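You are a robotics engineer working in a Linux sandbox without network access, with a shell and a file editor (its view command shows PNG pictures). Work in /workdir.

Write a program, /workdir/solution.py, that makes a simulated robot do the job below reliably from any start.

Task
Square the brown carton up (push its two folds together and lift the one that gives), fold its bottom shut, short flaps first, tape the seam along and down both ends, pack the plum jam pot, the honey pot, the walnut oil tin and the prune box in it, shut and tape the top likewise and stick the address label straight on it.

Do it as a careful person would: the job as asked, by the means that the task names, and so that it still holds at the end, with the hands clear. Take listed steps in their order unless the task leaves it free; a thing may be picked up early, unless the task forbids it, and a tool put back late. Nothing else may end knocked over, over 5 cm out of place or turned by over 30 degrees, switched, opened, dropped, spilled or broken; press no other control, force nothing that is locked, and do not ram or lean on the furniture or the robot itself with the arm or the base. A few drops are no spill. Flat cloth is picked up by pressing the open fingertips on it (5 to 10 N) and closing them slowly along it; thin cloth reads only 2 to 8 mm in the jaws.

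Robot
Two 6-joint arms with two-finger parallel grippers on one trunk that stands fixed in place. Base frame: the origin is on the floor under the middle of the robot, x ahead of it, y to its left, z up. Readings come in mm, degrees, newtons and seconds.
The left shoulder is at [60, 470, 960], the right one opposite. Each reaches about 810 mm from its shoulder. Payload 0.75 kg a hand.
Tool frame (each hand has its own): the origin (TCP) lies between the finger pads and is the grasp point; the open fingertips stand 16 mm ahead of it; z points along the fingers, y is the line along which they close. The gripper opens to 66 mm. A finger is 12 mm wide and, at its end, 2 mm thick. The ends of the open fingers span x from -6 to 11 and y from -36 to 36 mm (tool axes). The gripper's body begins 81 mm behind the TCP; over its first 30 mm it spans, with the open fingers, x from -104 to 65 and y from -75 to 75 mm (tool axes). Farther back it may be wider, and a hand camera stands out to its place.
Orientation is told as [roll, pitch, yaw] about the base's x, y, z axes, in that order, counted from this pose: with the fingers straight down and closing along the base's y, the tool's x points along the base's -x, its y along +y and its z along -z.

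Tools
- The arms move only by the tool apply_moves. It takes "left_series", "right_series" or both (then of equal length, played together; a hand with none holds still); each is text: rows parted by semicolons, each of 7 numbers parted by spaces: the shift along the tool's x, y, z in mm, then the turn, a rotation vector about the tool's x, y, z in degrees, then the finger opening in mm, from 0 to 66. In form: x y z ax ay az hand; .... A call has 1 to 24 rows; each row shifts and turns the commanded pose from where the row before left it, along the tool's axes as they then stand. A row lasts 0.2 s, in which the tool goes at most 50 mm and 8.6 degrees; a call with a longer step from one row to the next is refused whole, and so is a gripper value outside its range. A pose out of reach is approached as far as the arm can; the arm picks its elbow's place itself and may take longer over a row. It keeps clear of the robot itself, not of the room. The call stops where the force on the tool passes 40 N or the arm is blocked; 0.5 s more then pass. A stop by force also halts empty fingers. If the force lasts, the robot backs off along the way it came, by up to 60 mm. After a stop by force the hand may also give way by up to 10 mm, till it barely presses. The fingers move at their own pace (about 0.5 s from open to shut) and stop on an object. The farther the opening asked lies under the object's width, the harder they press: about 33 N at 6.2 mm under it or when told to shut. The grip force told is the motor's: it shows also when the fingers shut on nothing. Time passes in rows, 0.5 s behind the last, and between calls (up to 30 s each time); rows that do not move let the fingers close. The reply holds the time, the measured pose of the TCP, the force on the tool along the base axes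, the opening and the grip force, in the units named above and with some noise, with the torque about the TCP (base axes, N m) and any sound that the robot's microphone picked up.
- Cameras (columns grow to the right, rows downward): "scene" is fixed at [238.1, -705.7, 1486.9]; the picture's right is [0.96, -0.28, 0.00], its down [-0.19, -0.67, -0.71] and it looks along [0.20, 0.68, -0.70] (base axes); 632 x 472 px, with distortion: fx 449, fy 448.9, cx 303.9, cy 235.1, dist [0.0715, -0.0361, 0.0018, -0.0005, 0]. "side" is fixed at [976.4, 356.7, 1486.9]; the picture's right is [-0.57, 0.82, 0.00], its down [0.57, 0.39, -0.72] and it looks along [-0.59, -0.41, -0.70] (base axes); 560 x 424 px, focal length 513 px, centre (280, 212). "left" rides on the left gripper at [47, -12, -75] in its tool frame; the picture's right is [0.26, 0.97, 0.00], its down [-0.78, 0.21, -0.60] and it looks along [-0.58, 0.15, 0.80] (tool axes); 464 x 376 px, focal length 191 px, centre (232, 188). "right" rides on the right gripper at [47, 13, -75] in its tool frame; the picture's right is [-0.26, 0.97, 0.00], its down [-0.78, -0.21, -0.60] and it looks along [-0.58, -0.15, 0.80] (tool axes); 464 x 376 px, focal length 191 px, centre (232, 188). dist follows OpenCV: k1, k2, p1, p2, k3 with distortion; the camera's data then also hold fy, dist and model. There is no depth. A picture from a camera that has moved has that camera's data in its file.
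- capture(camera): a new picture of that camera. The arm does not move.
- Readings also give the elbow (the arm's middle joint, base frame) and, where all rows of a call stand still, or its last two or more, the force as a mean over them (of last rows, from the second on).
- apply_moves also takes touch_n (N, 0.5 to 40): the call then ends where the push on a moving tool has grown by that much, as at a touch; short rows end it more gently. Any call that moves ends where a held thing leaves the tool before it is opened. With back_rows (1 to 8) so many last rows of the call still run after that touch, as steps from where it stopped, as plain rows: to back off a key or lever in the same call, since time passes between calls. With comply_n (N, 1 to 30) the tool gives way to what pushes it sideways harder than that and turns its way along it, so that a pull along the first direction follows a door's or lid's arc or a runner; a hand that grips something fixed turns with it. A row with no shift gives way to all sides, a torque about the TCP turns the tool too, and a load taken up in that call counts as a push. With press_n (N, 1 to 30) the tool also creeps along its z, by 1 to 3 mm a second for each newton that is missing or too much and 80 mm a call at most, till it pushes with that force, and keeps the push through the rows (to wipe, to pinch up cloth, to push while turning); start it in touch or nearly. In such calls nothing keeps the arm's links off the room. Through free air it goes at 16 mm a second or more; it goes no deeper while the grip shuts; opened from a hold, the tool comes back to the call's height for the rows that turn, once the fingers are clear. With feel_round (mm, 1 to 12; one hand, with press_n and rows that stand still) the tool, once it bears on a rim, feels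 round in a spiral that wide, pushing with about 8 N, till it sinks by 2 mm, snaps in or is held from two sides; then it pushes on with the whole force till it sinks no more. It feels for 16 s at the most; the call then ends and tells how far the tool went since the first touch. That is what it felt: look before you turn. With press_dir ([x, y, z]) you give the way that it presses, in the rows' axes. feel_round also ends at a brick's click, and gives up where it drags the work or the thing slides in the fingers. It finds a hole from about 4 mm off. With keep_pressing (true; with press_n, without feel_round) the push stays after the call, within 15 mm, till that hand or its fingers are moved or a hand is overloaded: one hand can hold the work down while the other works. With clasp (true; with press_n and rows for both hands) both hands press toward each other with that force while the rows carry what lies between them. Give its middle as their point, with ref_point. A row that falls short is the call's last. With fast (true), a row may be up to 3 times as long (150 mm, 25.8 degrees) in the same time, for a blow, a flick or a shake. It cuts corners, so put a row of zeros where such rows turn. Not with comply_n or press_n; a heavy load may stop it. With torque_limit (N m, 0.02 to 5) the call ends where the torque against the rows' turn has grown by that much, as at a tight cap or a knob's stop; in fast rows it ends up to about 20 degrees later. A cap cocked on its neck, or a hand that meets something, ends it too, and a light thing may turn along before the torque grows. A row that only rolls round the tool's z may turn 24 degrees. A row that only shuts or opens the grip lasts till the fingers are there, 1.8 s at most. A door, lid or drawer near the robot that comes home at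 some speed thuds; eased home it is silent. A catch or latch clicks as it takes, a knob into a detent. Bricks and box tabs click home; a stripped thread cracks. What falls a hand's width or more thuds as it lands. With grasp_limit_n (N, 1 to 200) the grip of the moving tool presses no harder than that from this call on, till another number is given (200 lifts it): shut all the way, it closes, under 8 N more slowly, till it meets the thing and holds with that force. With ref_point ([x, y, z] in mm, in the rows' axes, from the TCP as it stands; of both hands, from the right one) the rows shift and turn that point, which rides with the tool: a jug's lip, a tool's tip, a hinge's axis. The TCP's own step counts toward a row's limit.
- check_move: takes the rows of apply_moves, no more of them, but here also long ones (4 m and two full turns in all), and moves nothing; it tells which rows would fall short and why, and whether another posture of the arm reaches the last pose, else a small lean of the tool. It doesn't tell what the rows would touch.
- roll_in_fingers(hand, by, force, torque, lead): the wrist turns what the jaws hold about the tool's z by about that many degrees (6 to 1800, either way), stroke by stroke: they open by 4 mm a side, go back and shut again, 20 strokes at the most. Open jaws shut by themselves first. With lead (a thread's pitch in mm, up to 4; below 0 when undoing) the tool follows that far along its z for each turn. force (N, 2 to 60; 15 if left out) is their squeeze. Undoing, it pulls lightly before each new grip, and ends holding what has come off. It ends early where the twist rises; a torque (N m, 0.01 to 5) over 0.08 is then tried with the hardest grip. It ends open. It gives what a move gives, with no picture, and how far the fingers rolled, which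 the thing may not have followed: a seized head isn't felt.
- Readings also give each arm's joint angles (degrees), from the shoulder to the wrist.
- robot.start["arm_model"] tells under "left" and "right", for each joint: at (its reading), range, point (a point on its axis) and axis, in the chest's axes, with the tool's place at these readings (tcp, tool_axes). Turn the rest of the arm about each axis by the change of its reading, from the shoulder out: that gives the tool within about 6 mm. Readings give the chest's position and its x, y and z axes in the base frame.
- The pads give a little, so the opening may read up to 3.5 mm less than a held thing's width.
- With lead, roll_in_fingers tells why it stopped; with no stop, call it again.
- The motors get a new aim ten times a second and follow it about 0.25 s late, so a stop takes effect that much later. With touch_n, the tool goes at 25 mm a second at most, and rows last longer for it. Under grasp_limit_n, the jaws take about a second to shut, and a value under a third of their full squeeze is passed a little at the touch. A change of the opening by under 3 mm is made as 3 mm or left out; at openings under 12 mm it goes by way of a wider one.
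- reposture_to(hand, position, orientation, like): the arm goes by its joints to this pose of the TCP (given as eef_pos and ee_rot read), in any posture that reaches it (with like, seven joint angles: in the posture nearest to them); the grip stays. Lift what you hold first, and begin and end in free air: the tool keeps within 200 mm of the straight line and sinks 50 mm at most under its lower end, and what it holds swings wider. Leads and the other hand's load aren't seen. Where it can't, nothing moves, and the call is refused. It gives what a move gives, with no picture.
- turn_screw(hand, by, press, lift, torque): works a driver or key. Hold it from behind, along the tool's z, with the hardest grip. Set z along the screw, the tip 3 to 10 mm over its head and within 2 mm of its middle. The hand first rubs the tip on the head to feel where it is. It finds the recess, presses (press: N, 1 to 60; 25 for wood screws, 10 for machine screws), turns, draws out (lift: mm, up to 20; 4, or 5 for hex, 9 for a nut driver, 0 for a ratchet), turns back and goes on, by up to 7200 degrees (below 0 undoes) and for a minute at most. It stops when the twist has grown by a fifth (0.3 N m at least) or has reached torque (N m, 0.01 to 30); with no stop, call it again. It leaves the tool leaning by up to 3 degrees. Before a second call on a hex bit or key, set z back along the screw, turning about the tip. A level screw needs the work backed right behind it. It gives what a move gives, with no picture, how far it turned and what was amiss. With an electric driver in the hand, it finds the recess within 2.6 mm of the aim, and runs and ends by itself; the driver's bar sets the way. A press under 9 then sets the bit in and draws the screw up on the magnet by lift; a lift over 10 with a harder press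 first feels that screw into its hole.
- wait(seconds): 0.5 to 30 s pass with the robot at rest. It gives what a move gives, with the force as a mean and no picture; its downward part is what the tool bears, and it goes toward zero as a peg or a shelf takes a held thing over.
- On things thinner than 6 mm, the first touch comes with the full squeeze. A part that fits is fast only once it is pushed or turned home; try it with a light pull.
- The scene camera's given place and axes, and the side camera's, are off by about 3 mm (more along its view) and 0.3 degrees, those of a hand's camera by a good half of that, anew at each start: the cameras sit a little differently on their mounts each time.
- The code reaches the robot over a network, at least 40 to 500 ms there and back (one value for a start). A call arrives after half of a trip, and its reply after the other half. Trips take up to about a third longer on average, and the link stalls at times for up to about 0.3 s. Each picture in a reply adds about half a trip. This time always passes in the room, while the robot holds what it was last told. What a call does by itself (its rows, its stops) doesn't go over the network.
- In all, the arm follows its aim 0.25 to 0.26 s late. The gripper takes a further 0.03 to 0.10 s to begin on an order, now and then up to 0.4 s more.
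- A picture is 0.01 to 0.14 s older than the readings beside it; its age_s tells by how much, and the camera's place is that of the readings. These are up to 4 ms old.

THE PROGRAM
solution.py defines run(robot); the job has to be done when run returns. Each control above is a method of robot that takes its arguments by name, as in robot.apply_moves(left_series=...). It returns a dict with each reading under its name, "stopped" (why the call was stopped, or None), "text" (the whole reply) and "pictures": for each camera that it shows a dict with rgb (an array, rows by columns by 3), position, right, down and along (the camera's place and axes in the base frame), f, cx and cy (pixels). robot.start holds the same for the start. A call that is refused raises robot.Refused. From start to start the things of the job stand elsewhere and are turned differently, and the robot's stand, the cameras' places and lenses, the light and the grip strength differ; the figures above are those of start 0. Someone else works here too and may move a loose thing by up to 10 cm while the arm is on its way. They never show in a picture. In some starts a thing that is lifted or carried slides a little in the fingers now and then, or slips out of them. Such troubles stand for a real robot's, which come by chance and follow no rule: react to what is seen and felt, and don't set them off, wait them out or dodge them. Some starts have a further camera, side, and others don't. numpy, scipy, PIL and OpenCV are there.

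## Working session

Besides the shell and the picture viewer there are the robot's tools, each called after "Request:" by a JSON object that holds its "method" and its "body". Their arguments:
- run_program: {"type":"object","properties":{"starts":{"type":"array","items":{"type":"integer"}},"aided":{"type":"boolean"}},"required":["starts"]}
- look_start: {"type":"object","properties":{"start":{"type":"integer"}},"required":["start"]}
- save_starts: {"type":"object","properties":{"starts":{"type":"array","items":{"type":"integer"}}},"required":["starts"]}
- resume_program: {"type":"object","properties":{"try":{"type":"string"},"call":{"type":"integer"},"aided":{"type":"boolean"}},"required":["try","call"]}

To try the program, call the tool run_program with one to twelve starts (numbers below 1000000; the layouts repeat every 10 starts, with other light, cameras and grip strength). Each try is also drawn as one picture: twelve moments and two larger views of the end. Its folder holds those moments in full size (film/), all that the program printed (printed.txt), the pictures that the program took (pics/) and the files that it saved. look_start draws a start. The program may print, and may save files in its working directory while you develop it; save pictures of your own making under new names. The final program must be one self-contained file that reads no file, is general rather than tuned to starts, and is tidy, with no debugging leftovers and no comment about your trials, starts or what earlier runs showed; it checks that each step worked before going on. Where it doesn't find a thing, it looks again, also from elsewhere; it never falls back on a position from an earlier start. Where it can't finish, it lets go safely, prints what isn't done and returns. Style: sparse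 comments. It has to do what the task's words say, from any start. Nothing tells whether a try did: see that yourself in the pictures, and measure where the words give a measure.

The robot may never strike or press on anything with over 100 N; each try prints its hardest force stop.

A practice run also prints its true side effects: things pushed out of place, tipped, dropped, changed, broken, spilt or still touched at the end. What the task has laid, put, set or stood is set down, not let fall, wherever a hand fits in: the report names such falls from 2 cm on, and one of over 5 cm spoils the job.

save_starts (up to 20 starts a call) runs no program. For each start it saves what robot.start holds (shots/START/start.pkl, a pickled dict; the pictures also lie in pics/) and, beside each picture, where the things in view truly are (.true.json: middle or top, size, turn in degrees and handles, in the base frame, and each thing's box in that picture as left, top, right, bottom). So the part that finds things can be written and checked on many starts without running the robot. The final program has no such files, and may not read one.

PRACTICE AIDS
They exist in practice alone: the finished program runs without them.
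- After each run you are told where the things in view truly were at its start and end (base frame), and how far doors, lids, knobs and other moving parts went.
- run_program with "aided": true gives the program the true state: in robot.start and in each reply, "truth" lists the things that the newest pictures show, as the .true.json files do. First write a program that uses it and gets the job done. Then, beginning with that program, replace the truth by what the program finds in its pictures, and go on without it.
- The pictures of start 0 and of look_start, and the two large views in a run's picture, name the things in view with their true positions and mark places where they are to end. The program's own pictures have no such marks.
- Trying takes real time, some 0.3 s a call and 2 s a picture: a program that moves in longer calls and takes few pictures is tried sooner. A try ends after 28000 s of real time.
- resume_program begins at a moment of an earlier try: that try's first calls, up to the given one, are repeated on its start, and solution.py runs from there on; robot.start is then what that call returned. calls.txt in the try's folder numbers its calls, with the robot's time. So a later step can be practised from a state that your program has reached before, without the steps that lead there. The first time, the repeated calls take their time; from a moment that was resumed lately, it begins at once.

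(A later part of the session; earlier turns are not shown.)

```bash
cd /workdir; cat src/d_carton.py src/d_things.py src/e_travel.py src/f_sight.py
```

```text
TABLE = 740.0
LENGTH, WIDTH, HEIGHT, FLAP, CARD = 220.0, 150.0, 101.0, 76.0, 3.5
LONG, SHORT = ('front', 'back'), ('left', 'right')
TOP, BOTTOM = 1, -1


def panel_edges(width):
    """A wall's creases at its top, its bottom and one side, and a flap's free edges."""
    flat = lambda half, low, high: outline(vec((half, 0, low), (half, 0, high), (-half, 0, high), (-half, 0, low)) - CARD / 2 * Y, 25)
    wall, flap = flat(width / 2 + CARD, -HEIGHT / 2 - 1, HEIGHT / 2 + 1), flat(width / 2 - 3, 0, FLAP)
    return [wall[wall[:, 2] @ inward > 0.5] for inward in (-Z, Z, -X)], flap[flap[:, 2, 2] < 0.5]


PANEL_EDGES = [panel_edges(WIDTH), panel_edges(LENGTH)]


class Carton:
    """The carton: z points to its top, x along the seam to its left wall, y to its back wall."""

    def __init__(self, pose, shear=90.0, folds=None, taped=()):
        self.pose, self.shear, self.taped = pose, shear, taped
        self.folds = {(side, end): 0.0 for side in LONG + SHORT for end in (TOP, BOTTOM)} | (folds or {})

    def but(self, pose=None, shear=None, folds=None, taped=()):
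        return Carton(pose or self.pose, shear or self.shear, self.folds | (folds or {}), self.taped + taped)

    def wall(self, side):
        """Frame in the middle of a wall: y points inward."""
        slant = WIDTH / 2 * heading(180 - self.shear)
        middle, turn = {'front': (-slant, 0), 'back': (slant, 180), 'left': (LENGTH / 2 * X, 180 - self.shear),
                        'right': (-LENGTH / 2 * X, -self.shear)}[side]
        return self.pose @ Pose(middle, rot_z(turn)) @ Pose(-CARD / 2 * Y)

    def hinge(self, side, end):
        """Frame in the middle of a crease: y points inward, z along the unfolded flap."""
        return self.wall(side) @ Pose(end * (HEIGHT / 2 - CARD * (side in SHORT)) * Z, rot_y(90 - 90 * end))

    def flap(self, side, end, fold=None):
        return self.hinge(side, end) @ Pose(R=rot_x(-(self.folds[side, end] if fold is None else fold)))

    def panels(self):
        """Frame, half width and the span along z of every wall and flap."""
        for side in LONG + SHORT:
            half = (LENGTH if side in LONG else WIDTH) / 2
            yield self.wall(side), half, -HEIGHT / 2, HEIGHT / 2
            for end in (TOP, BOTTOM):
                yield self.flap(side, end), half - 3, 0, FLAP

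    def points(self, step=300):
        return np.vstack([frame @ block((-half, half), (0, 0), (low, high), step=step) for frame, half, low, high in self.panels()])

    def boxes(self):
        return [(frame @ Pose((low + high) / 2 * Z), vec(half, CARD / 2, (high - low) / 2)) for frame, half, low, high in self.panels()]

    def edges(self, like):
        """The outer edges, without those of taped flaps and the creases that lie flat in the carton `like`."""
        pieces = []
        for side in LONG + SHORT:
            wall, flap = PANEL_EDGES[side in LONG]
            bent = [abs(like.folds[side, TOP]) > 18, abs(like.folds[side, BOTTOM]) > 18, like.shear > 18 or side in SHORT]
            pieces += [placed(self.wall(side), edges) for edges, shown in zip(wall, bent) if shown]
            pieces += [placed(self.flap(side, end), flap) for end in (TOP, BOTTOM) if end not in self.taped]
        return np.vstack(pieces)

    def resting(self, gap=0.0):
        """The same carton with its lowest point that far over the table."""
        return self.but(self.pose + (TABLE + gap - self.points()[:, 2].min()) * Z)

    def grasp(self, side, end, along, radius, roll=1, lean=0.0):
        """Tool pose that takes a flap from its free edge."""
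        return self.flap(side, end) @ Pose.placing(TIP, vec(along, 0, radius), rot_y(lean) @ axes(-Z, x=roll * X))


GUN = np.vstack([block((-12, 170), (0, 30), (-29, 29), step=25), block((174, 294), (23, 43), (-20, 20), step=25)]
                + [vec(103, 60, side) + 50 * heading(angle) for angle in range(0, 360, 30) for side in (-25, 25)])
GOODS = {'plum jam pot': vec(52, 52, 62), 'honey pot': vec(52, 52, 62),
         'walnut oil tin': vec(70, 40, 60), 'prune box': vec(85, 45, 40)}
LABEL = vec(114, 76)
class Thing:
    """A rigid thing: its edges, the boxes that hide them, its bulk, and the coloured patch on top by which it is found."""

    def __init__(self, edges, boxes, bulk, colour, patch, size, region, rest, turns, border='any'):
        self.edges, self.boxes, self.bulk, self.colour, self.patch, self.size = edges, boxes, bulk, colour, patch, size
        self.region, self.rest, self.turns, self.border = region, rest, turns, border

    def at(self, pose):
        return placed(pose, self.edges), [(pose @ frame, half) for frame, half in self.boxes]

    def tint(self, views, pose):
        """How well the patch has its colour, in the picture that shows that best."""
        points = pose @ (self.patch + block(*[(-0.3 * self.size, 0.3 * self.size)] * 2, (0, 0), step=3))[None]
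        seen = [each[each[..., 3] > 250] for view in views for each in [view.sample(view.image, points)]]
        return max(COLOURS[self.colour](*tones(each)).sum() / max(len(each), 0.15 * points.shape[1]) for each in seen)

    def refine(self, views, pose, turns=(0,), rise=0.3):
        moved = lambda values: pose.turned(values[2] * Z, pose @ self.patch) + vec(*values[:2], values[3])
        spread = (6, 6, 8 if len(self.turns) > 1 else 0.1, rise)
        match = Match(views, lambda values: self.at(moved(values)), spread, self.border).fit([(0, 0, turn) for turn in turns])
        match.pose = moved(match.values)
        match.good = match.quality > 0.55 and match.doubt[:2].max() < 1.4 and self.tint(views, match.pose) > 0.3
        return match

    def find(self, views, rise=0.3):
        """The match at the first patch of the right colour that has the thing's shape."""
        for spot in spots(views, self.colour, (self.rest @ self.patch)[2], self.region, self.size):
            match = self.refine(views, Pose.placing(self.patch, spot, self.rest.R), self.turns, rise)
            if match.good:
                return match
        return None


def package(name, colour):
    size, region, rest = GOODS[name], ((290, 680), (100, 500)), Pose(TABLE * Z)
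    top = size[2] * Z
    edges, boxes = cuboid(size - vec(1, 1, 0), top / 2)
    if 'pot' in name:
        return Thing(np.vstack([circle(25, top - Z, 16), circle(18.7, top, 12)]), [], boxes, colour, top, 37, region, rest, [0])
    return Thing(edges, boxes, boxes, colour, top, size[1], region, rest, range(0, 180, 20))


def tape_gun():
    """Its origin is the middle of the roller; x points to the handle, y to the roll, z down when it lies."""
    hub = vec(104.5, 58.7, -25.5)
    handle, boxes = cuboid(vec(131, 15.5, 28.5), vec(228, 32.6, 0))
    far_rim = circle(54, hub + 49.7 * Z, 36)
    edges = np.vstack([circle(37.5, hub, 36), circle(54, hub, 36), far_rim[far_rim[:, 0, 0] > 130], circle(12.3, hub * Z, 8), handle])
    roll = [(Pose(hub * (1, 1, 0), rot_z(turn)), vec(47, 25, 24)) for turn in (0, 60, 120)]
    return Thing(edges, boxes + roll, [(Pose((140, 50, 0)), vec(154, 63, 29))], 'red', hub, 70,
                 ((540, 840), (60, 320)), Pose((0, 0, TABLE + 29), axes(-Z, x=Y)), range(-45, 46, 15))


THINGS = {'plum jam pot': package('plum jam pot', 'plum'), 'honey pot': package('honey pot', 'honey'),
          'walnut oil tin': package('walnut oil tin', 'green'), 'prune box': package('prune box', 'blue'), 'tape gun': tape_gun(),
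          'label': Thing(rectangle(*LABEL, step=12), [], [(Pose((15, 0, -37)), vec(72, 60, 38))], 'white', 18 * X, 76,
                         ((290, 640), (-500, -220)), Pose((TABLE + 75) * Z), range(-45, 46, 15), 'white')}


def carton_match(views, guess, spread, starts=None):
    """Fits the carton's place, turn, shear and folds."""
    lowest = lambda carton: min(carton.wall(side).p[2] for side in LONG)

    def changed(values):
        x, y, yaw, shear = values[:4]
        folds = {flap: fold + change for (flap, fold), change in zip(guess.folds.items(), values[4:])}
        carton = guess.but(Pose(guess.pose.p, rot_z(yaw) @ guess.pose.R), guess.shear + shear, folds)
        return carton.but(carton.pose + vec(x, y, lowest(guess) - lowest(carton)))

    def shape(values):
        carton = changed(values)
        return carton.edges(guess), carton.boxes()

    match = Match(views, shape, spread, 'card').fit(starts)
    match.carton = changed(match.values)
    return match


def flap_match(views, carton, flap, folds):
    """Fits the fold of one flap, starting from each of these angles."""
    def shape(values):
        folded = carton.but(folds={flap: values[0]})
        return placed(folded.flap(*flap), PANEL_EDGES[flap[0] in LONG][1]), folded.boxes()

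    return Match(views, shape, [7], 'card').fit([[fold] for fold in folds])


def flat_carton(x, y):
    carton = Carton(Pose(R=axes(X, x=Y)), 2)
    return carton.but(carton.pose + vec(x, y, TABLE + 2) - carton.wall('front').p)
FURNITURE = [(Pose((800, 0, TABLE - 30)), vec(510, 1000, 30)),  # the table
             (Pose((-100, 0, 813)), vec(280, 700, 30)),  # the robot's platform
             (Pose((640, -170, TABLE), rot_y(20)) @ Pose((100, 0, 200)), vec(100, 240, 220))]  # the back of the bench


def distance(points, boxes):
    """How far each point is from the nearest box."""
    return np.min([norm(np.maximum(np.abs(frame.inv @ points) - half, 0)) for frame, half in boxes], axis=0)


class Traveller(Body):
    """Finds free ways for the arms among the known things."""

    def __init__(self, robot):
        super().__init__(robot)
        self.things = {}

    def clearance(self, arm, joints):
        """Distance from the arm, at each of these postures, to the things and to the other arm."""
        other = self.right if arm is self.left else self.left
        centres, radii = other.shell(other.aim_q, other.grip)
        shells = [arm.shell(q, arm.grip) for q in joints]
        points, own = np.array([shell[0] for shell in shells]), shells[0][1]
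        gaps = np.array([(cdist(each, centres) - radii).min(1) for each in points])
        return (np.minimum(gaps, distance(points, FURNITURE + self.boxes)) - own).min(1)

    @property
    def boxes(self):
        return sum(self.things.values(), [])

    def roomy(self, arm, poses, enough, lift=0):
        """Those of the poses within easy reach that leave the hand enough room, or else the most."""
        poses = [pose for pose in poses if any(q[2] > 46 and arm.margin(q) > 4 for q in arm.solutions(pose))]
        require(poses, f'the {arm.name} hand cannot reach so far')
        points = np.vstack([hand_points(arm.grip), arm.load])
        rooms = [min(enough, distance(pose @ points + np.linspace(0 * Z, lift * Z, 5)[:, None], self.boxes).min()) for pose in poses]
        return [pose for pose, room in zip(poses, rooms) if room > max(rooms) - 1.5]

    def find_way(self, arm, goal, room):
        """Corners of a short way by the joints that keeps this much room, or less only near its ends."""
        ends, random = np.array([arm.aim_q, goal]), np.random.default_rng(0)
        tight = self.clearance(arm, ends)

        def free(joints):
            wanted = np.minimum(room, (tight + cdist(joints[:, :3], ends[:, :3])).min(1) - 2)
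            return self.clearance(arm, joints) >= wanted

        def passable(a, b):
            joints = np.linspace(a, b, int(np.abs((b - a) / (1.5, 1.5, 2, 5, 5, 10)).max()) + 2)
            return all(free(joints[k::4]).all() for k in (2, 0, 1, 3) if k < len(joints))

        if passable(*ends):
            return [goal]
        retreats = [arm.joints_for(arm.pose_at(q).ahead(-back) + up * Z, q)
                    for q in ends for back, up in ((50, 0), (0, 60), (50, 100), (120, 0), (0, 180))]
        strewn = ends[0] + random.random((150, 1)) * (goal - ends[0]) + vec(0, -20, 0, 0, 0, 0) + random.normal(size=(150, 6)) * 22
        strewn[:, 4] = np.sign(goal[4]) * np.maximum(np.abs(strewn[:, 4]), 12)
        corners = np.array([q for q in [*retreats, *strewn] if q is not None and arm.margin(q) > 3 and q[2] > 52])
        corners = np.vstack([ends, corners[free(corners)]])
        weighted = corners * (1, 1, 0.7, 0.4, 0.4, 0.2)
        costs, checked = cdist(weighted, weighted) ** 1.2 + 25, set()
        for _ in range(250):
            before = dijkstra(costs, indices=1, return_predecessors=True)[1]
            if before[0] < 0:
                break
            way = [0]
            while way[-1] != 1:
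                way.append(before[way[-1]])
            for leg in zip(way, way[1:]):
                if leg not in checked and not passable(*corners[list(leg)]):
                    costs[leg] = costs[leg[::-1]] = 0
                    break
                checked.add(leg)
            else:
                return list(corners[way[1:]])
        return None

    def travel(self, arm, *routes, wrist=0):
        """Goes to the start of whichever route of poses suits the arm best, and returns that route."""
        options = []
        for route in routes:
            poses = dense(route if isinstance(route, list) else [route])
            for q in arm.solutions(poses[0]):
                path = arm.track(poses, q)
                if path and wrist * q[4] >= 0:
                    ease = min(20, min(map(arm.margin, path))) + min(20, min(abs(each[4]) for each in path))
                    options.append((ease - norm(q - arm.aim_q) / 60 - 3 * (q[4] * arm.aim_q[4] < 0), q, route))
        for room, (_, q, route) in itertools.product((40, 22), sorted(options, key=lambda option: -option[0])):
            way = self.find_way(arm, q, room)
            if way:
                if not all(self.swing(arm, corner) for corner in way):
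                    raise Failure(f'the {arm.name} arm was stopped on its way')
                return route
        raise Failure(f'the {arm.name} arm finds no way to {np.round(poses[0].p)}')

    def approach(self, arm, grip, *routes):
        """Travels with the fingers set to this opening."""
        if grip < arm.grip:
            self.set_grip(arm, grip)
        arm.grip = grip
        return self.travel(arm, *routes)
SURVEY = vec((-5, 1, 118, 41, 67, -44), (21, 16, 85, 27, 51, -130), (53, -12, 132, -68, 45, -104), (61, 18, 88, -47, 52, -53),
             (64, 36, 69, -53, 76, -74), (68, 9, 95, -41, 70, -13), (49, 37, 63, 6, 95, -2), (35, 31, 63, 11, 50, 81),
             (44, 36, 69, 35, 32, 118), (30, 35, 63, -9, 85, 78))


class Sight(Traveller):
    """Keeps track of where things are."""

    def view(self, camera, with_load=False):
        arm = {each.name: each for each in self.arms}.get(camera)
        view = View(self.call('capture', camera=camera)['pictures'][camera], arm)
        if not arm:
            view.pose = self.fixed[camera] @ view.told
        loads = [each.pose @ each.load for each in self.arms if len(each.load) and not with_load]
        view.blot_out([part for each in self.arms for part in each.bodies(each is arm)] + loads)
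        return view

    def views(self, *arms, **options):
        return [self.view(camera, **options) for camera in [*self.fixed, *(arm.name for arm in arms)]]

    def peer(self, arm, target, distance=250, attempt=0):
        """A picture of the target from above, with the target clear of the fingers."""
        toward = atand(*(target - arm.shoulder)[1::-1])
        poses = []
        for side, slope in itertools.product(np.roll((0, 50, -50), -attempt)[:2], (72, 58)):
            sight = heading(toward + side, -slope)
            for roll in range(0, 360, 45):
                camera = Pose(target - distance * sight, axes(sight, x=heading(roll)) @ rot_x(-24))
                poses.append(camera @ arm.camera.inv)
        near = lambda pose: min((norm(q - arm.aim_q) for q in arm.solutions(pose) if q[2] > 55 and q[4] * arm.aim_q[4] > 0), default=999)
        self.travel(arm, *sorted(self.roomy(arm, poses, 50), key=near)[:4])
        self.call('wait', seconds=0.5)
        return self.view(arm.name)

    def calibrate(self):
        """Shows the bench to both hands' cameras from many sides and corrects the arms' readings by what they see."""
        views = []
        require(self.swing(self.right, SURVEY[0]), 'the right arm is blocked')
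        for arm in self.arms:
            for q in SURVEY:
                require(self.swing(arm, q), f'the {arm.name} arm is blocked')
                self.call('wait', seconds=0.5)
                views.append(self.view(arm.name))
            arm.camera = views[-1].on_tool
            self.swing(arm, SURVEY[0] if arm is self.left else SURVEY[2])
        require(Calibration(self.arms, views).solve() > 0.25, 'the arms cannot be calibrated')
        return views

    def level(self, views, places, rises):
        """Shifts the arms so that things which stand on the table lie at its height."""
        terms = np.c_[np.ones(len(places)), (np.array(places)[:, :2] - (470, 0)) * np.radians(1)]
        rise, along_x, along_y = np.linalg.solve(terms.T @ terms + np.diag([0.05, 50, 50]), terms.T @ rises)
        shift = Pose(-rise * Z).turned(vec(-along_y, along_x, 0), vec(470, 0, TABLE))
        for arm in self.arms:
            arm.base = shift @ arm.base
            arm.pose = arm.pose_at(arm.q)
        for view in views:
            view.locate()

    def align(self, camera):
        """Corrects the aim of a fixed camera by the things that the hands have found."""
        view = self.view(camera)
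        parts = [THINGS[name].at(pose) for name, pose in self.places.items()] + [(self.carton.edges(self.carton), self.carton.boxes())]
        edges, boxes = np.vstack([part[0] for part in parts]), sum((part[1] for part in parts), [])
        middle = vec(470, 0, TABLE)
        frame = Pose(middle, axes(middle - view.pose.p, x=X))
        swivel = lambda values: Pose().turned(frame.R @ vec(-values[1], values[0], 0) * 57.3 / norm(middle - view.pose.p), view.pose.p)
        moved = lambda values: swivel(values) @ frame @ Pose(values[3] * Z, rot_z(values[2])) @ frame.inv
        shape = lambda values: (placed(moved(values), edges), [(moved(values) @ pose, half) for pose, half in boxes])
        match = Match([view], shape, (7, 7, 0.3, 5)).fit()
        if match.quality > 0.4 and match.support > 20:
            self.fixed[camera] = moved(match.values).inv
        else:
            del self.fixed[camera]
        return match

    def survey(self):
        self.fixed = {camera: Pose() for camera in self.robot.start['pictures'] if camera not in ('left', 'right')}
        self.places = {}
        views = self.calibrate()
        found = {name: thing.find(views, rise=3) for name, thing in THINGS.items()}
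        found = {name: match.pose for name, match in found.items() if match}
        require(found, 'nothing of the job is to be seen')
        self.level(views, [pose.p for pose in found.values()], [pose.p[2] - THINGS[name].rest.p[2] for name, pose in found.items()])
        for name, pose in found.items():
            self.note(name, THINGS[name].refine(views, self.note(name, pose)).pose)
        self.carton = flat_carton(450, 20)
        if not self.accept(self.search_carton(views[::2], self.carton)):
            self.look_again(self.carton)
        for name in THINGS:
            if name not in found:
                self.find(name)
        for camera in list(self.fixed):
            self.align(camera)

    def note(self, name, pose):
        thing = THINGS[name]
        pose = self.places[name] = Pose((*pose.p[:2], thing.rest.p[2]), pose.R)
        self.things[name] = [(pose @ frame, half) for frame, half in thing.bulk]
        return pose

    def spot(self, name, views):
        """Finds a thing in these pictures: where it was last seen, or else anywhere on its part of the bench."""
        thing = THINGS[name]
        match = name in self.places and thing.refine(views, self.places[name])
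        if not (match and match.good):
            match = thing.find(views)
        return match and self.note(name, match.pose)

    def find(self, name):
        """Goes to look for a thing, from several sides if need be."""
        thing = THINGS[name]
        arm = self.right if name == 'label' else self.left
        middle = vec(*np.mean(thing.region, 1), TABLE)
        for attempt in range(5):
            target = self.places[name] @ thing.patch if name in self.places and attempt < 3 else middle
            pose = self.spot(name, [self.peer(arm, target, 230 + 25 * attempt, attempt)])
            if pose:
                return pose
        raise Failure(f'the {name} is not to be found')

    def close_in(self, arm, name, routes, **options):
        """Goes to the start of one of routes(place) and looks whether the thing is still there. Returns that route."""
        place = self.places[name]
        for _ in range(4):
            del self.things[name]
            choices = routes(place)
            self.note(name, place)
            route = self.travel(arm, *choices, **options)
            self.call('wait', seconds=0.5)
            seen = self.spot(name, [self.view(arm.name)])
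            if seen and norm(seen.p - place.p) < 10 and place.gap(seen)[1] < 8:
                del self.things[name]
                return [seen @ place.inv @ pose for pose in route]
            place = seen or self.find(name)
        raise Failure(f'the {name} does not stay in sight')

    def leeway(self, guess):
        """How far place, turn, shear and folds may be from the guess."""
        folds = [0.05 if abs(wrap(fold, 90)) < 0.5 else 10 if fold != self.carton.folds[flap] else 3 for flap, fold in guess.folds.items()]
        return [9, 9, 5, 0.05 if guess.shear < 5 else 8 if guess.shear != self.carton.shear else 1.5] + folds

    def assume(self, carton):
        self.carton, self.things['carton'] = carton, carton.boxes()

    def accept(self, match, enough=0.45):
        good = match.quality > enough and match.support > 15
        if good:
            self.assume(match.carton)
        return good

    def search_carton(self, views, guess):
        starts = itertools.product(range(-105, 106, 42), range(-105, 106, 42), (-12, 12))
        return carton_match(views, guess, self.leeway(guess), starts)

    def look(self, guess=None):
        """Finds the carton, near where it is thought to be. If it is not seen, the guess stands."""
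        guess, self.pictures = guess or self.carton, self.views(*self.arms)
        near = carton_match(self.pictures, guess, self.leeway(guess))
        if self.accept(near):
            return True
        wide = self.search_carton(self.pictures, guess)
        self.assume(guess)
        stayed = norm(near.carton.pose.p - guess.pose.p) < 12 and near.quality > wide.quality - 0.04
        return self.accept(near, 0.33) if stayed else self.accept(wide, 0.42)

    def review(self, *flaps):
        """Corrects the folds of these flaps where the last pictures clearly show other ones."""
        for flap in flaps:
            own, best = (flap_match(self.pictures, self.carton, flap, folds) for folds in ([self.carton.folds[flap]], range(-60, 91, 15)))
            if best.score > max(own.score, 0) + 3:
                self.assume(self.carton.but(folds={flap: best.values[0]}))

    def look_again(self, *guesses):
        """Looks for the carton, in any of these states, from other sides."""
        for attempt in range(3):
            self.pictures = [self.peer(self.left, self.carton.pose.p + 40 * Z, 280, attempt), *self.views(self.right)]
            if self.accept(max((self.search_carton(self.pictures, guess) for guess in guesses), key=lambda match: match.quality)):
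                return
        raise Failure('the carton is not to be seen')

    def come_to(self, plan):
        """Takes the hands to plan(), {arm: (grip, route)}, and does so anew if the carton turns out to be elsewhere."""
        for attempt in range(3):
            before = self.carton.pose
            for arm, (grip, route) in plan().items():
                self.approach(arm, grip, route)
            if not self.look() and not attempt:
                self.look_again(self.carton)
            elif before.gap(self.carton.pose)[0] < 15:
                return
```

```bash
cd /workdir; cat dev/job.py dev/load.py; cat solution.py; cat tmp/pl.py
```

```text
# Watch: the real Job, logging (against the truth if aided) into dev.txt. DryJob: no pictures, for dev/dry.py
import traceback,contextlib
def fc(c): return (c.pose.p,c.pose.R,c.shear,dict(c.folds),c.taped)
def uc(t): return Carton(Pose(t[0],t[1]),*t[2:])
def where(k=2):
    f=sys._getframe(k); o=[]
    while f and len(o)<2:
        if '/src/' in f.f_code.co_filename and f.f_code.co_name not in('look','expect','spot','come_to','look_again','<lambda>','<listcomp>'): o.append(f'{f.f_code.co_name}:{f.f_lineno}')
        f=f.f_back
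    return o[0] if o else '?'
TRUE_NAME={'label':'address label','tape gun':'red tape gun'}
def true_place(T,name,guess):
    if name=='tape gun': return true_gun(T,guess)
    t=T[TRUE_NAME.get(name,name)]; return Pose(vec(*t['centre'])-(GOODS[name][2]/2*Z if name in GOODS else 0),rot_z(guess.yaw+wrap(t['yaw']+90-guess.yaw,180)))
def cerr(c,t):
    d=t.pose.inv@c.pose.p; tilt=norm(to_rotvec(c.pose.R@t.pose.R.T)[:2]); yaw=to_rotvec(c.pose.R@t.pose.R.T)[2]
    f={f"{s[0]}{'t' if e>0 else 'b'}":round(v-t.folds[s,e]) for (s,e),v in c.folds.items() if abs(v-t.folds[s,e])>4}
    worst=max(norm(c.points()-t.points()))
    return worst,f"err{(c.pose.p-t.pose.p).round(1).tolist()} yaw{yaw:.1f} tilt{tilt:.0f} sh{c.shear-t.shear:.1f} {f or ''} worst{worst:.0f}"
def read_truth(run):
    o={}; f=open(f'/workdir/runs/{run}/truth.pkl','rb')
    while True:
        try: n,t=pickle.load(f); o[n]=t
        except EOFError: return o
class Watch(DevMixin,Job):
    hybrid=False; gauge=Pose(); _recent=(); _seen={}; _match=None; known={}; _fits=0; _qs=()
    def call(s,control,**k):
        r=super().call(control,**k)
        if r.get('truth'): pickle.dump((s.n,s.truth),open('truth.pkl','ab'))
        if control=='capture' and r.get('truth'):
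            s._seen={**s._seen,**s.truth}
            for n,t in s.truth.items():
                o=s.known.get(n)
                if o and n in [*GOODS,'red tape gun','address label'] and norm(vec(*t['centre'])-o['centre'])>6 and s.left.grip>0 and s.right.grip>0: print('   MOVED',s.n,n,o['centre'],t['centre'],t['tilt'])
            s.known={**s.known,**s.truth}
        return r
    def view(s,camera,**k):
        v=super().view(camera,**k); s.keep(v); s._recent=[*s._recent[-30:],s.n]; return v
    def true(s,guess):
        if not any(n[:2] in('c','c ') for n in s._seen): return None
        t=true_carton(s._seen,guess.but(s.gauge.inv@guess.pose)); return t.but(s.gauge@t.pose)
    def accept(s,m,*a): s._match=m; s._qs=[*s._qs,m.quality]; return super().accept(m,*a)
    def watched(s,tag,g,f):
        before=s.carton; s._seen={}; n0=s.n; s._qs=[]; t0=time.process_time(); err=None
        try: ok=f()
        except Failure as e: err=e; ok=False
        t=s.true(g); m=s._match; w,e=cerr(s.carton,t) if t else (0,'')
        print(f"{tag}{s.n} {where(3)} {'' if ok is not False else 'UNSEEN '}q{'/'.join(f'{q:.2f}' for q in s._qs)} n{m.support:.0f} {e} {'BAD' if w>9 else ''}\n      {desc(t or s.carton)}")
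        pickle.dump(dict(views=[n for n in s._recent if n>n0][-4:],before=fc(before),guess=fc(g),fit=fc(s.carton),true=t and fc(t),where=where(3)),open(f'look{s.n:04d}.pkl','wb'))
        if err: raise err
        return ok
    def look(s,guess=None): return s.watched('L',guess or s.carton,lambda:Job.look(s,guess))
    def look_again(s,*g): return s.watched('AGAIN',g[0],lambda:Job.look_again(s,*g))
    def review(s,*flaps):
        b=s.carton; super().review(*flaps)
        for f in flaps:
            if b.folds[f]!=s.carton.folds[f]: print(f'REVISED{s.n} {where()} {f} {b.folds[f]:.0f}->{s.carton.folds[f]:.0f}')
    def perr(s,name):
        if TRUE_NAME.get(name,name) not in s.known: return ''
        P=s.places[name]; t=s.gauge@true_place(s.known,name,s.gauge.inv@P); return f"err{(P.p-t.p).round(1).tolist()} yaw{0 if 'pot' in name else wrap(P.yaw-t.yaw):.1f}"
    def spot(s,name,views,*a,**k):
        p=super().spot(name,views,*a,**k); print(f'S{s.n} {where()} {name}',(f'{p.p} {p.yaw:.0f} '+s.perr(name)) if p else 'UNSEEN'); return p
    def align(s,camera):
        m=super().align(camera); print('align',camera,m.values,f'q{m.quality:.2f} n{m.support:.0f}',camera in s.fixed); return m
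    def survey(s):
        t0=time.process_time(); super().survey()
        pickle.dump([(a.offsets,a.base.p,a.base.R,a.mount.p,a.mount.R) for a in s.arms],open('arms.pkl','wb'))
        if s.known:
            ns=[n for n in s.places if n!='tape gun']; A=np.array([true_place(s.known,n,s.places[n]).p for n in ns]); B=np.array([s.places[n].p for n in ns])
            mk=lambda x:Pose(vec(*x[:2],0)).turned(x[2]*Z,vec(470,0,0)); x=least_squares(lambda x:(mk(x)@A-B)[:,:2].ravel(),np.zeros(3),loss='soft_l1').x; s.gauge=mk(x); print('gauge',x,f'cpu{time.process_time()-t0:.0f}')
            s._seen=s.known; t=s.true(s.carton); print('   carton',cerr(s.carton,t)[1],desc(t))
        for n in s.places: print('  ',n,s.places[n].p,round(s.places[n].yaw),s.perr(n))
    def check_hold(s):
        L=s.left; s._seen={}
        try: return super().check_hold()
        finally:
            o=f"H{s.n} {where()} {s.hold.p} g{to_rotvec(s.hold.R@rot_z(180))[1]:.1f} w{L.width} roller{s.top.inv@(L.pose@s.hold.inv.p)}"
            if 'red tape gun' in s._seen:
                g=s.gauge@true_gun(s._seen,s.gauge.inv@L.pose@s.hold.inv); h=g.inv@L.pose; o+=f" TRUE {h.p} {to_rotvec(h.R@rot_z(180))} roller{s.top.inv@g.p}"
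            print(o)
    def set_grip(s,arm,width,**k):
        r=super().set_grip(arm,width,**k)
        if width==0: print(f'   grip{s.n} {where()} {arm.name[0]} w{arm.width}')
        return r
    def is_taped(s):
        r=super().is_taped(); faces=[Pose((a,0,2)) for a in (-80,0,80)]+[Pose((113.5*g,0,-18),rot_y(90*g)) for g in (1,-1)]
        print(f'TAPED{s.n}',r,[[round(float(x),2) for x in tape_shown(s.pictures,s.top@f)] for f in faces]); return r
    def bear(s,*a,**k):
        r=super().bear(*a,**k); print(f'   bear{s.n} {where()} {norm(s.left.pose@TIP-s.right.pose@TIP):.0f}' + ('' if r else ' LOST')); return r
    def bring_label(s):
        r=super().bring_label(); print(f'LABEL{s.n}',r and (r.p,round(r.yaw,1))); return r
def _logged(name,sub=False):
    def f(s,*a,**k):
        if sub and name!='centre' or name=='centre' and not s.is_at(STATIONS[s.end],16,7): s.mark('- '+name)
        r=getattr(Job,name)(s,*a,**k)
        if r is not None and not r: print(f'FALSE{s.n} {name} {[x for x in a if isinstance(x,(str,int))]}')
        return r
    setattr(Watch,name,f)
for _n in 'catch_flap raise_flap spread fold_short_flaps fold_first_flap fold_second_flap hold_seam lower_in'.split(): _logged(_n)
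for _n in 'open_sleeve make_square centre fold_long_flaps take_gun run_tape return_gun roll_over pack press_seam'.split(): _logged(_n,True)
class DryJob(DevMixin,Job):
    def survey(s):
        T={}; layout=int(sys.argv[1])%10; s.fixed={}; s.places={}
        for f in _g.glob(f'/workdir/shots/{layout}/pics/*.true.json')+_g.glob(f'/workdir/shots/1{layout}/pics/*.true.json'):
            for t in json.load(open(f))['things']: T[t['name']]=t
        set_cal(s.arms,pickle.load(open('/workdir/dev/cal3.pkl','rb')))
        for a,q in zip(s.arms,SURVEY[[0,2]]): s.swing(a,q); a.camera=cam_aim(a,0*Z,Z,Y).inv
        c=T['brown carton']; s.assume(lying(*c['centre'][:2],c['yaw']+90))
        x,y,w={0:(724,195,5),5:(710,190,5),6:(703,182,0),7:(708,193,0),8:(708,175,-3),9:(690,187,4)}.get(layout,(692,186,0))
        s.note('tape gun',Pose.placing(vec(103,60.5,0),vec(x-5,y-12,769),rot_z(w)@np.column_stack([Y,X,-Z])))
        for n in [*GOODS,'label']: s.note(n,true_place(T,n,Pose()))
    def view(s,*a,**k): return None
    def mark(s,tag=''): pass
def dry_stubs(G):
    class M:
        def __init__(s,views,shape,spread,*a,**k): s.values=s.doubt=np.zeros(len(spread)); s.quality=1; s.score=9; s.support=99
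        def fit(s,starts=None): return s
    G['Match']=M; G['tape_shown']=lambda *a:[1]; G['Thing'].tint=lambda *a:1
def main(robot,first=0,last=99,resume=None,hybrid=False,steps=None,cls=None):
    dry=type(robot).__name__=='Fake'; cls=(cls if cls and issubclass(cls,DryJob) else DryJob) if dry else cls or Watch; t0=time.time(); out='all done'
    if dry: dry_stubs(globals())
    with contextlib.redirect_stdout(sys.stdout if dry else open('dev.txt','w',buffering=1)):
        b=cls.resume(robot,*resume) if resume and not dry else cls(robot)
        for k,(name,step) in enumerate(steps(b) if steps and not dry else b.steps()):
            if not (first<=k<=last or dry): continue
            try: step()
            except Exception as e:
                if dry: raise
                out=f'FAILED {name} at {b.n}: {e!r}'; print(out,''.join(traceback.format_tb(e.__traceback__)[-6:]))
                try: b.views(*b.arms)
                except Exception: pass
                break
            b.mark(f'{k} {name} real{time.time()-t0:.0f} cpu{time.process_time():.0f}')
        b.clear_hands()
    print(out); return b
import glob as _g
for _f in sorted(_g.glob('/workdir/src/*.py')): exec(compile(open(_f).read(),_f,'exec'))
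import pickle,os,json,time,sys
np.set_printoptions(precision=1,suppress=True,linewidth=200)
def fake_body(n):
    class R: start=pickle.load(open(f'/workdir/shots/{n}/start.pkl','rb'))
    return Body(R)
def set_cal(arms,values):
    for arm,own in zip(arms,values.reshape(2,18)):
        arm.offsets, arm.mount = own[:6], Pose.small(own[12:]); arm.base = Pose(arm.shoulder) @ Pose.small(own[6:12]) @ Pose(-arm.shoulder); arm.pose=arm.pose_at(arm.q)
def ortho(v,z,x0,x1,y0,y1,s,grid=50):
    xs=np.arange(x1,x0,-1/s); ys=np.arange(y1,y0,-1/s)
    P=np.stack([*np.meshgrid(xs,ys,indexing='ij'),np.full((len(xs),len(ys)),z)],-1); uv=v.project(P).astype(np.float32)
    im=cv2.remap(v.rgb[:,:,::-1].copy(),uv[...,0],uv[...,1],cv2.INTER_CUBIC)
    if grid:
        for x in range(int(np.ceil(x0/grid)*grid),int(x1),grid):
            cv2.line(im,(0,int((x1-x)*s)),(im.shape[1],int((x1-x)*s)),(255,255,0),1); cv2.putText(im,str(x),(2,int((x1-x)*s)-2),0,0.4,(255,255,255))
        for y in range(int(np.ceil(y0/grid)*grid),int(y1),grid):
            cv2.line(im,(int((y1-y)*s),0),(int((y1-y)*s),im.shape[0]),(255,255,0),1); cv2.putText(im,str(y),(int((y1-y)*s)+2,12),0,0.4,(255,255,255))
    return im
def tile(ims,cols,path='/workdir/tmp/a.png',scale=1):
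    h=max(i.shape[0] for i in ims); w=max(i.shape[1] for i in ims)
    ims=[cv2.copyMakeBorder(i,0,h-i.shape[0],0,w-i.shape[1],0) for i in ims]; ims+=[np.zeros_like(ims[0])]*(-len(ims)%cols)
    im=np.vstack([np.hstack(ims[i:i+cols]) for i in range(0,len(ims),cols)])
    cv2.imwrite(path,cv2.resize(im,None,fx=scale,fy=scale,interpolation=cv2.INTER_AREA if scale<1 else cv2.INTER_CUBIC))
def load_view(path):
    d=pickle.load(open(path,'rb')); v=View.__new__(View); v.__dict__.update(d); v.pose=Pose(*d['pose']); v.arm=d['arm']; v.name=v.arm or ('scene' if v.rgb.shape[1]>600 else 'side')
    if 'free' in d: v.image=np.dstack([cv2.GaussianBlur(v.rgb,(0,0),0.6),cv2.imdecode(d['free'],0)])
    return v
class DevMixin:
    """call counting, marks, truth, saved views"""
    n=0; truth={}
    def call(s,control,**k):
        r=super().call(control,**k); s.n+=1; s.last=r; s.last_control=control
        if r.get('truth'): s.truth={t['name'].replace('brown carton','c'):t for t in r['truth']}
        if control!='capture':
            pickle.dump((s.n,r['t'],bool(r.get('stopped')),[(a.q,a.aim_q,a.force,np.array(r.get(a.name+'_torque',[0,0,0])),a.width) for a in s.arms]),open('log.pkl','ab'))
            extra=[l for l in r['text'].split('\n') if l.strip() and not l.startswith(('t:','left_','right_','chest')) and 'joints allow' not in l and 'stops so far' not in l]
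            if extra or r.get('stopped'): print('  >>',s.n,str(r.get('stopped'))[:70],[e[:110] for e in extra if not e.startswith('stopped')])
        return r
    def mark(s,tag=''):
        if s.last_control=='capture': s.call('wait',seconds=0.5)
        def flat(o):
            if isinstance(o,Pose): return ('#P',o.p,o.R)
            if isinstance(o,Arm): return ('#A',o.name)
            if isinstance(o,dict): return {flat(k):flat(v) for k,v in o.items()}
            if isinstance(o,list): return [flat(v) for v in o]
            if type(o).__name__ in globals() and hasattr(o,'__dict__') and not isinstance(o,type): return ('#O',type(o).__name__,flat(o.__dict__))
            if isinstance(o,tuple): return ('#T',tuple(flat(v) for v in o))
            return o
        st=flat({k:v for k,v in s.__dict__.items() if k not in('robot','last','arms','left','right','pictures') and k[0]!='_'}); arms=[flat(a.__dict__) for a in s.arms]
        pickle.dump((st,arms),open(f'state_{s.n}.pkl','wb')); print('MARK',tag,s.n)
    @classmethod
    def resume(cls,robot,run,n):
        s=cls.__new__(cls); st,arms=pickle.load(open(f'/workdir/runs/{run}/state_{n}.pkl','rb'))
        s.arms=[Arm.__new__(Arm),Arm.__new__(Arm)]; s.left,s.right=s.arms
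        def un(o):
            if isinstance(o,tuple):
                if o[0]=='#P': return Pose(o[1],o[2])
                if o[0]=='#A': return s.arms[o[1]=='right']
                if o[0]=='#T': return tuple(un(v) for v in o[1])
                if o[0]=='#O': x=globals()[o[1]].__new__(globals()[o[1]]); x.__dict__.update(un(o[2])); return x
            if isinstance(o,dict): return {un(k):un(v) for k,v in o.items()}
            if isinstance(o,list): return [un(v) for v in o]
            return o
        for a,d in zip(s.arms,arms): a.__dict__.update(un(d))
        s.__dict__.update(un(st)); s.robot=robot
        for a in s.arms:
            if not hasattr(a,'sent'): a.sent=a.aim_nominal; a.push=np.zeros(3); a.push_at=TIP
            if not hasattr(a,'lag'): a.lag=np.zeros(3)
            if not hasattr(a,'slip'): a.slip=np.zeros(6)
            if not hasattr(a,'load'): a.load=np.zeros((0,3))
        if not hasattr(s,'things'): s.things={'goods':[(Pose((450,310,770)),vec(130,100,32))],'gun':[(Pose((677,211,769)),vec(63,154,29))],'feeder':[(Pose((445,-340,778)),vec(80,60,38))]}
        if robot is not None: s.last=robot.start
        return s
    def pic(s,cam,tag=None):
        name=cam if isinstance(cam,str) else cam.name
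        return s.view(name)
    def keep(s,v,tag=None):
        pickle.dump(dict(free=cv2.imencode('.png',v.image[...,3])[1],q=getattr(v,'q',None),on_tool=v.arm and (v.on_tool.p,v.on_tool.R),qs=[a.q for a in s.arms],rgb=v.rgb,lens=v.lens,dist=v.dist,pose=(v.pose.p,v.pose.R),arm=v.arm and v.arm.name,truth=s.truth,tools=[(a.pose.p,a.pose.R,a.width) for a in s.arms]),open(f'v{s.n:04d}{"_"+tag if tag else ""}.pkl','wb'))
    def show(s,tag='',*names):
        o=[''.join(w[0] for w in n.split()[1:])+f"={t['now']:.0f}" for n,t in s.truth.items() if 'now' in t]
        c=s.truth.get('c'); print(tag,s.n,(c['centre'],c['yaw'],c['tilt']) if c else '',' '.join(o),*[(t['centre'],t['yaw'],t['tilt']) for n,t in s.truth.items() if any(k in n for k in names)])
    def snap(s,tag='',guess=None,cams=('scene',)):
        t={}
        for c in cams: s.pic(c); t.update(s.truth)
        s.truth=t
        if type(s.robot).__name__=='Fake': s.c=guess or s.c; s.things['carton']=s.c.boxes(); return s.c
        s.c=true_carton(t,guess or s.c); s.things['carton']=s.c.boxes(); print(tag,s.n,desc(s.c)); return s.c
    def st(s,a,tag=''): print(' ',tag,a.name[0],a.pose.p,'e',a.pose.p-a.aim.p,'de',to_rotvec(a.pose.R@a.aim.R.T),'f',a.force,'w',a.width,'q',a.q.round().astype(int))
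    def goto(s,a,pose,flip=False):
        q=[q for q in a.solutions(pose) if (q[4]<0)==flip]
        if not q: raise Failure(f'no posture {pose.p}')
        s.swing(a,q[0])
class Dev(DevMixin,Traveller):
    @classmethod
    def fresh(cls,robot,n):
        s=cls(robot); set_cal(s.arms,pickle.load(open(f'/workdir/dev/cal{n}.pkl','rb')))
        dx,dy,dw={3:(2,-6,-0.6),14:(5.5,0.5,0.3)}[n]; g=(Pose((473+dx,-40+dy,0),rot_z(dw))@Pose((-473,40,0))).inv
        for a in s.arms: a.base=g@a.base; a.pose=a.pose_at(a.q)
        return s
def tip(p,R): return Pose.placing(TIP,np.asarray(p,float),R)
def cam_aim(a,pos,target,down):
    cam=Pose(vec(47,-12,-75),axes(vec(-.58,.15,.8),x=vec(.26,.97,0))) if a.name=='left' else Pose(vec(47,13,-75),axes(vec(-.58,-.15,.8),x=vec(-.26,.97,0)))
    return Pose(pos,axes(np.asarray(target,float)-pos,y=np.asarray(down,float)))@cam.inv
def gunpose(p,az,beta):
    t=heading(az); return Pose(p,np.column_stack([cosd(beta)*t+sind(beta)*Z,-sind(beta)*t+cosd(beta)*Z,np.cross(t,Z)]))
def look_pose(a,pos,target,down=Z,off=18):
    P=cam_aim(a,pos,target,down); right=unit(np.cross(down,np.asarray(target,float)-pos))
    return P.turned(-off*right,np.asarray(pos,float))
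def rate(a,poses):
    o=[]
    for q in a.solutions(poses[0]):
        p=a.track(dense(poses),q)
        if p is not None: o.append((round(min(a.margin(x) for x in p)),round(min(abs(x[4]) for x in p)),bool(q[4]<0),p))
    return o
def gap(a,qa,ga,c,qc,gc):
    from scipy.spatial.distance import cdist
    (A,ra),(B,rb)=a.shell(qa,ga),c.shell(qc,gc); return (cdist(A,B)-ra[:,None]-rb).min()
def read_log(run):
    o=[]; f=open(_g.glob(f'/workdir/runs/{run}*/log.pkl')[0],'rb')
    while True:
        try: o.append(pickle.load(f))
        except EOFError: return o
def jac(a,q):
    P=a.nominal(q); J=[]
    for e in np.eye(6):
        Q=a.nominal(q+0.01*e); J.append(np.r_[(Q.p-P.p)/1000/np.radians(0.01),to_rotvec(Q.R@P.R.T)/0.01])
    return np.array(J).T
def true_carton(truth,guess):
    """fit the model to the listed parts"""
    obs=[]; folds=dict(guess.folds); sh=guess.shear
    for n,t in truth.items():
        w=n.split()
        if w[0]!='c' or len(w)==2: continue
        if len(w)==1: obs.append((lambda c:c.wall('front').p,t['centre']))
        elif w[2]=='wall': obs.append((lambda c,s=w[1]:c.wall(s).p,t['centre'])); sh=t['now'] if w[1]!='back' else 180-t['now']
        else:
            e=TOP if w[2]=='top' else BOTTOM; folds[w[1],e]=t['now']
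            obs.append((lambda c,s=w[1],e=e:c.hinge(s,e).p,t['pivot'])); obs.append((lambda c,s=w[1],e=e:c.flap(s,e)@vec(0,0,38),t['centre']))
    mk=lambda x:Carton(guess.pose@Pose.small(x),sh,folds)
    r=least_squares(lambda x:np.concatenate([f(mk(x))-p for f,p in obs]+[1e-3*x]),np.zeros(6))
    if np.abs(r.fun).max()>2.5: print('  truth fit',np.abs(r.fun).max().round(1))
    return mk(r.x)
def desc(c):
    P=c.pose; return f"p{P.p} az{P.yaw:.1f} up{P.R[:,2].round(2).tolist()} sh{c.shear:.0f} "+' '.join(f"{s[0]}{'t' if e>0 else 'b'}={v:.0f}" for (s,e),v in c.folds.items() if abs(v)>2)
def lying(x,y,yaw=0,shear=2): 
    c=Carton(Pose(R=axes(X,x=Y)),shear); return c.but(Pose((x,y,742),rot_z(yaw))@Pose(-c.wall('front').p)@c.pose)
def upright(x,y,az,shear=90,folds=None,end=BOTTOM,gap=0): return Carton(Pose((x,y,0),rot_z(az)@rot_x(180*(end==BOTTOM))),shear,folds).resting(gap)
GUNPTS=np.vstack([block((-12,170),(0,30),(-29,29),step=25),block((174,294),(23,43),(-20,20),step=25)]+[vec(103,60,0)+50*heading(a)+Z*z for a in range(0,360,30) for z in (-25,25)])
def true_gun(t,guess):
    t=t['red tape gun']
    def f(x):
        G=guess@Pose.small(x); r=[G@vec(140,50.5,0)-t['centre'],(np.degrees(np.arccos(np.clip(-G.R[2,2],-1,1)))-t['tilt'])*np.ones(1),1e-2*x]
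        if abs(G.R[2,0])<0.93: r.append(cosd(np.degrees(np.arcsin(G.R[2,0])))*wrap(G.yaw-180-t['yaw'])*np.ones(1))
        else: r.append(np.zeros(1))
        if 'handles' in t: r.append(G@vec(234,33.5,0)-t['handles'][0])
        return np.concatenate(r)
    return guess@Pose.small(least_squares(f,np.zeros(6)).x)

def load_survey(run):
    """body with calibration, live views, merged truth"""
    n=int(run.split('start')[1]); b=fake_body(n if n<20 else 0); vs=[]; T={}
    set_cal(b.arms,pickle.load(open(f'/workdir/runs/{run}/cal.pkl','rb')))
    for p in sorted(_g.glob(f'/workdir/runs/{run}/v*.pkl')):
        d=pickle.load(open(p,'rb')); v=View.__new__(View); v.rgb,v.lens,v.dist=d['rgb'],d['lens'],d['dist']; v.arm={'left':b.left,'right':b.right}.get(d['arm']); v.tag=p[:-4].split('_')[-1]; v.truth=d['truth']
        v.name=d['arm'] or ('scene' if v.rgb.shape[1]>600 else 'side'); v.qs=d['qs']; v.widths=[t[2] for t in d['tools']]
        if v.arm: v.q=d['q']; v.on_tool=Pose(*d['on_tool'])
        else: v.told=Pose(*d['pose'])
        v.locate(); vs.append(v); T.update(d['truth'])
    return b,vs,T
def prep(b,v):
    for a,q,w in zip(b.arms,v.qs,v.widths): a.q=q; a.pose=a.pose_at(q); a.width=w
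    v.blot_out([p for a in b.arms for p in a.bodies(a is v.arm)])
def overlay(v,edges,boxes=(),scale=1):
    im=cv2.resize(v.rgb[:,:,::-1].copy(),None,fx=scale,fy=scale,interpolation=cv2.INTER_CUBIC); ok=~hidden(edges[:,0],v.pose.p,boxes)&(v.sample(v.image,edges[None,:,0])[0,:,3]>0)
    for m,t,_ in edges[ok]:
        a,c=((v.project(np.array([m-0.6*t,m+0.6*t]))+0.5)*scale-0.5)*16
        if min(a.min(),c.min())>-5000: cv2.line(im,tuple(a.astype(int)),tuple(c.astype(int)),(255,255,0),1,cv2.LINE_AA,4)
    return im
exec(compile(open('/workdir/dev/job.py').read(),'/workdir/dev/job.py','exec'))
exec(open('/workdir/dev/load.py').read())
def run(robot): main(robot)
exec(open('/workdir/dev/load.py').read())
I=lambda v:' '.join(f'{x:5.1f}' for x in v)
for run,a,c in (('084_start21',134,169),('084_start20',156,166)):
    f=sorted(_g.glob(f'/workdir/runs/{run}/state_*.pkl'),key=lambda f:int(f.split('_')[-1][:-4])); b=Watch.resume(None,run,int(f[1].split('_')[-1][:-4])); A=b.left; T=read_truth(run); g=b.carton.but(b.gauge.inv@b.carton.pose)
    for n,t,st,arms in read_log(run+'/../'+run):
        if a<=n<=c and n in T:
            q,aq,F,_,w=arms[0]; P=b.gauge.inv@A.pose_at(q); g=true_carton(T[n],g); Fl=g.flap('front',BOTTOM)
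            print(n,'tip in flap',I(Fl.inv@(P@TIP)),'tipz',I((P@TIP)[2:]),'F',I(F),desc(g)[:110],len([k for k in T[n] if k[0]=='c']))
```

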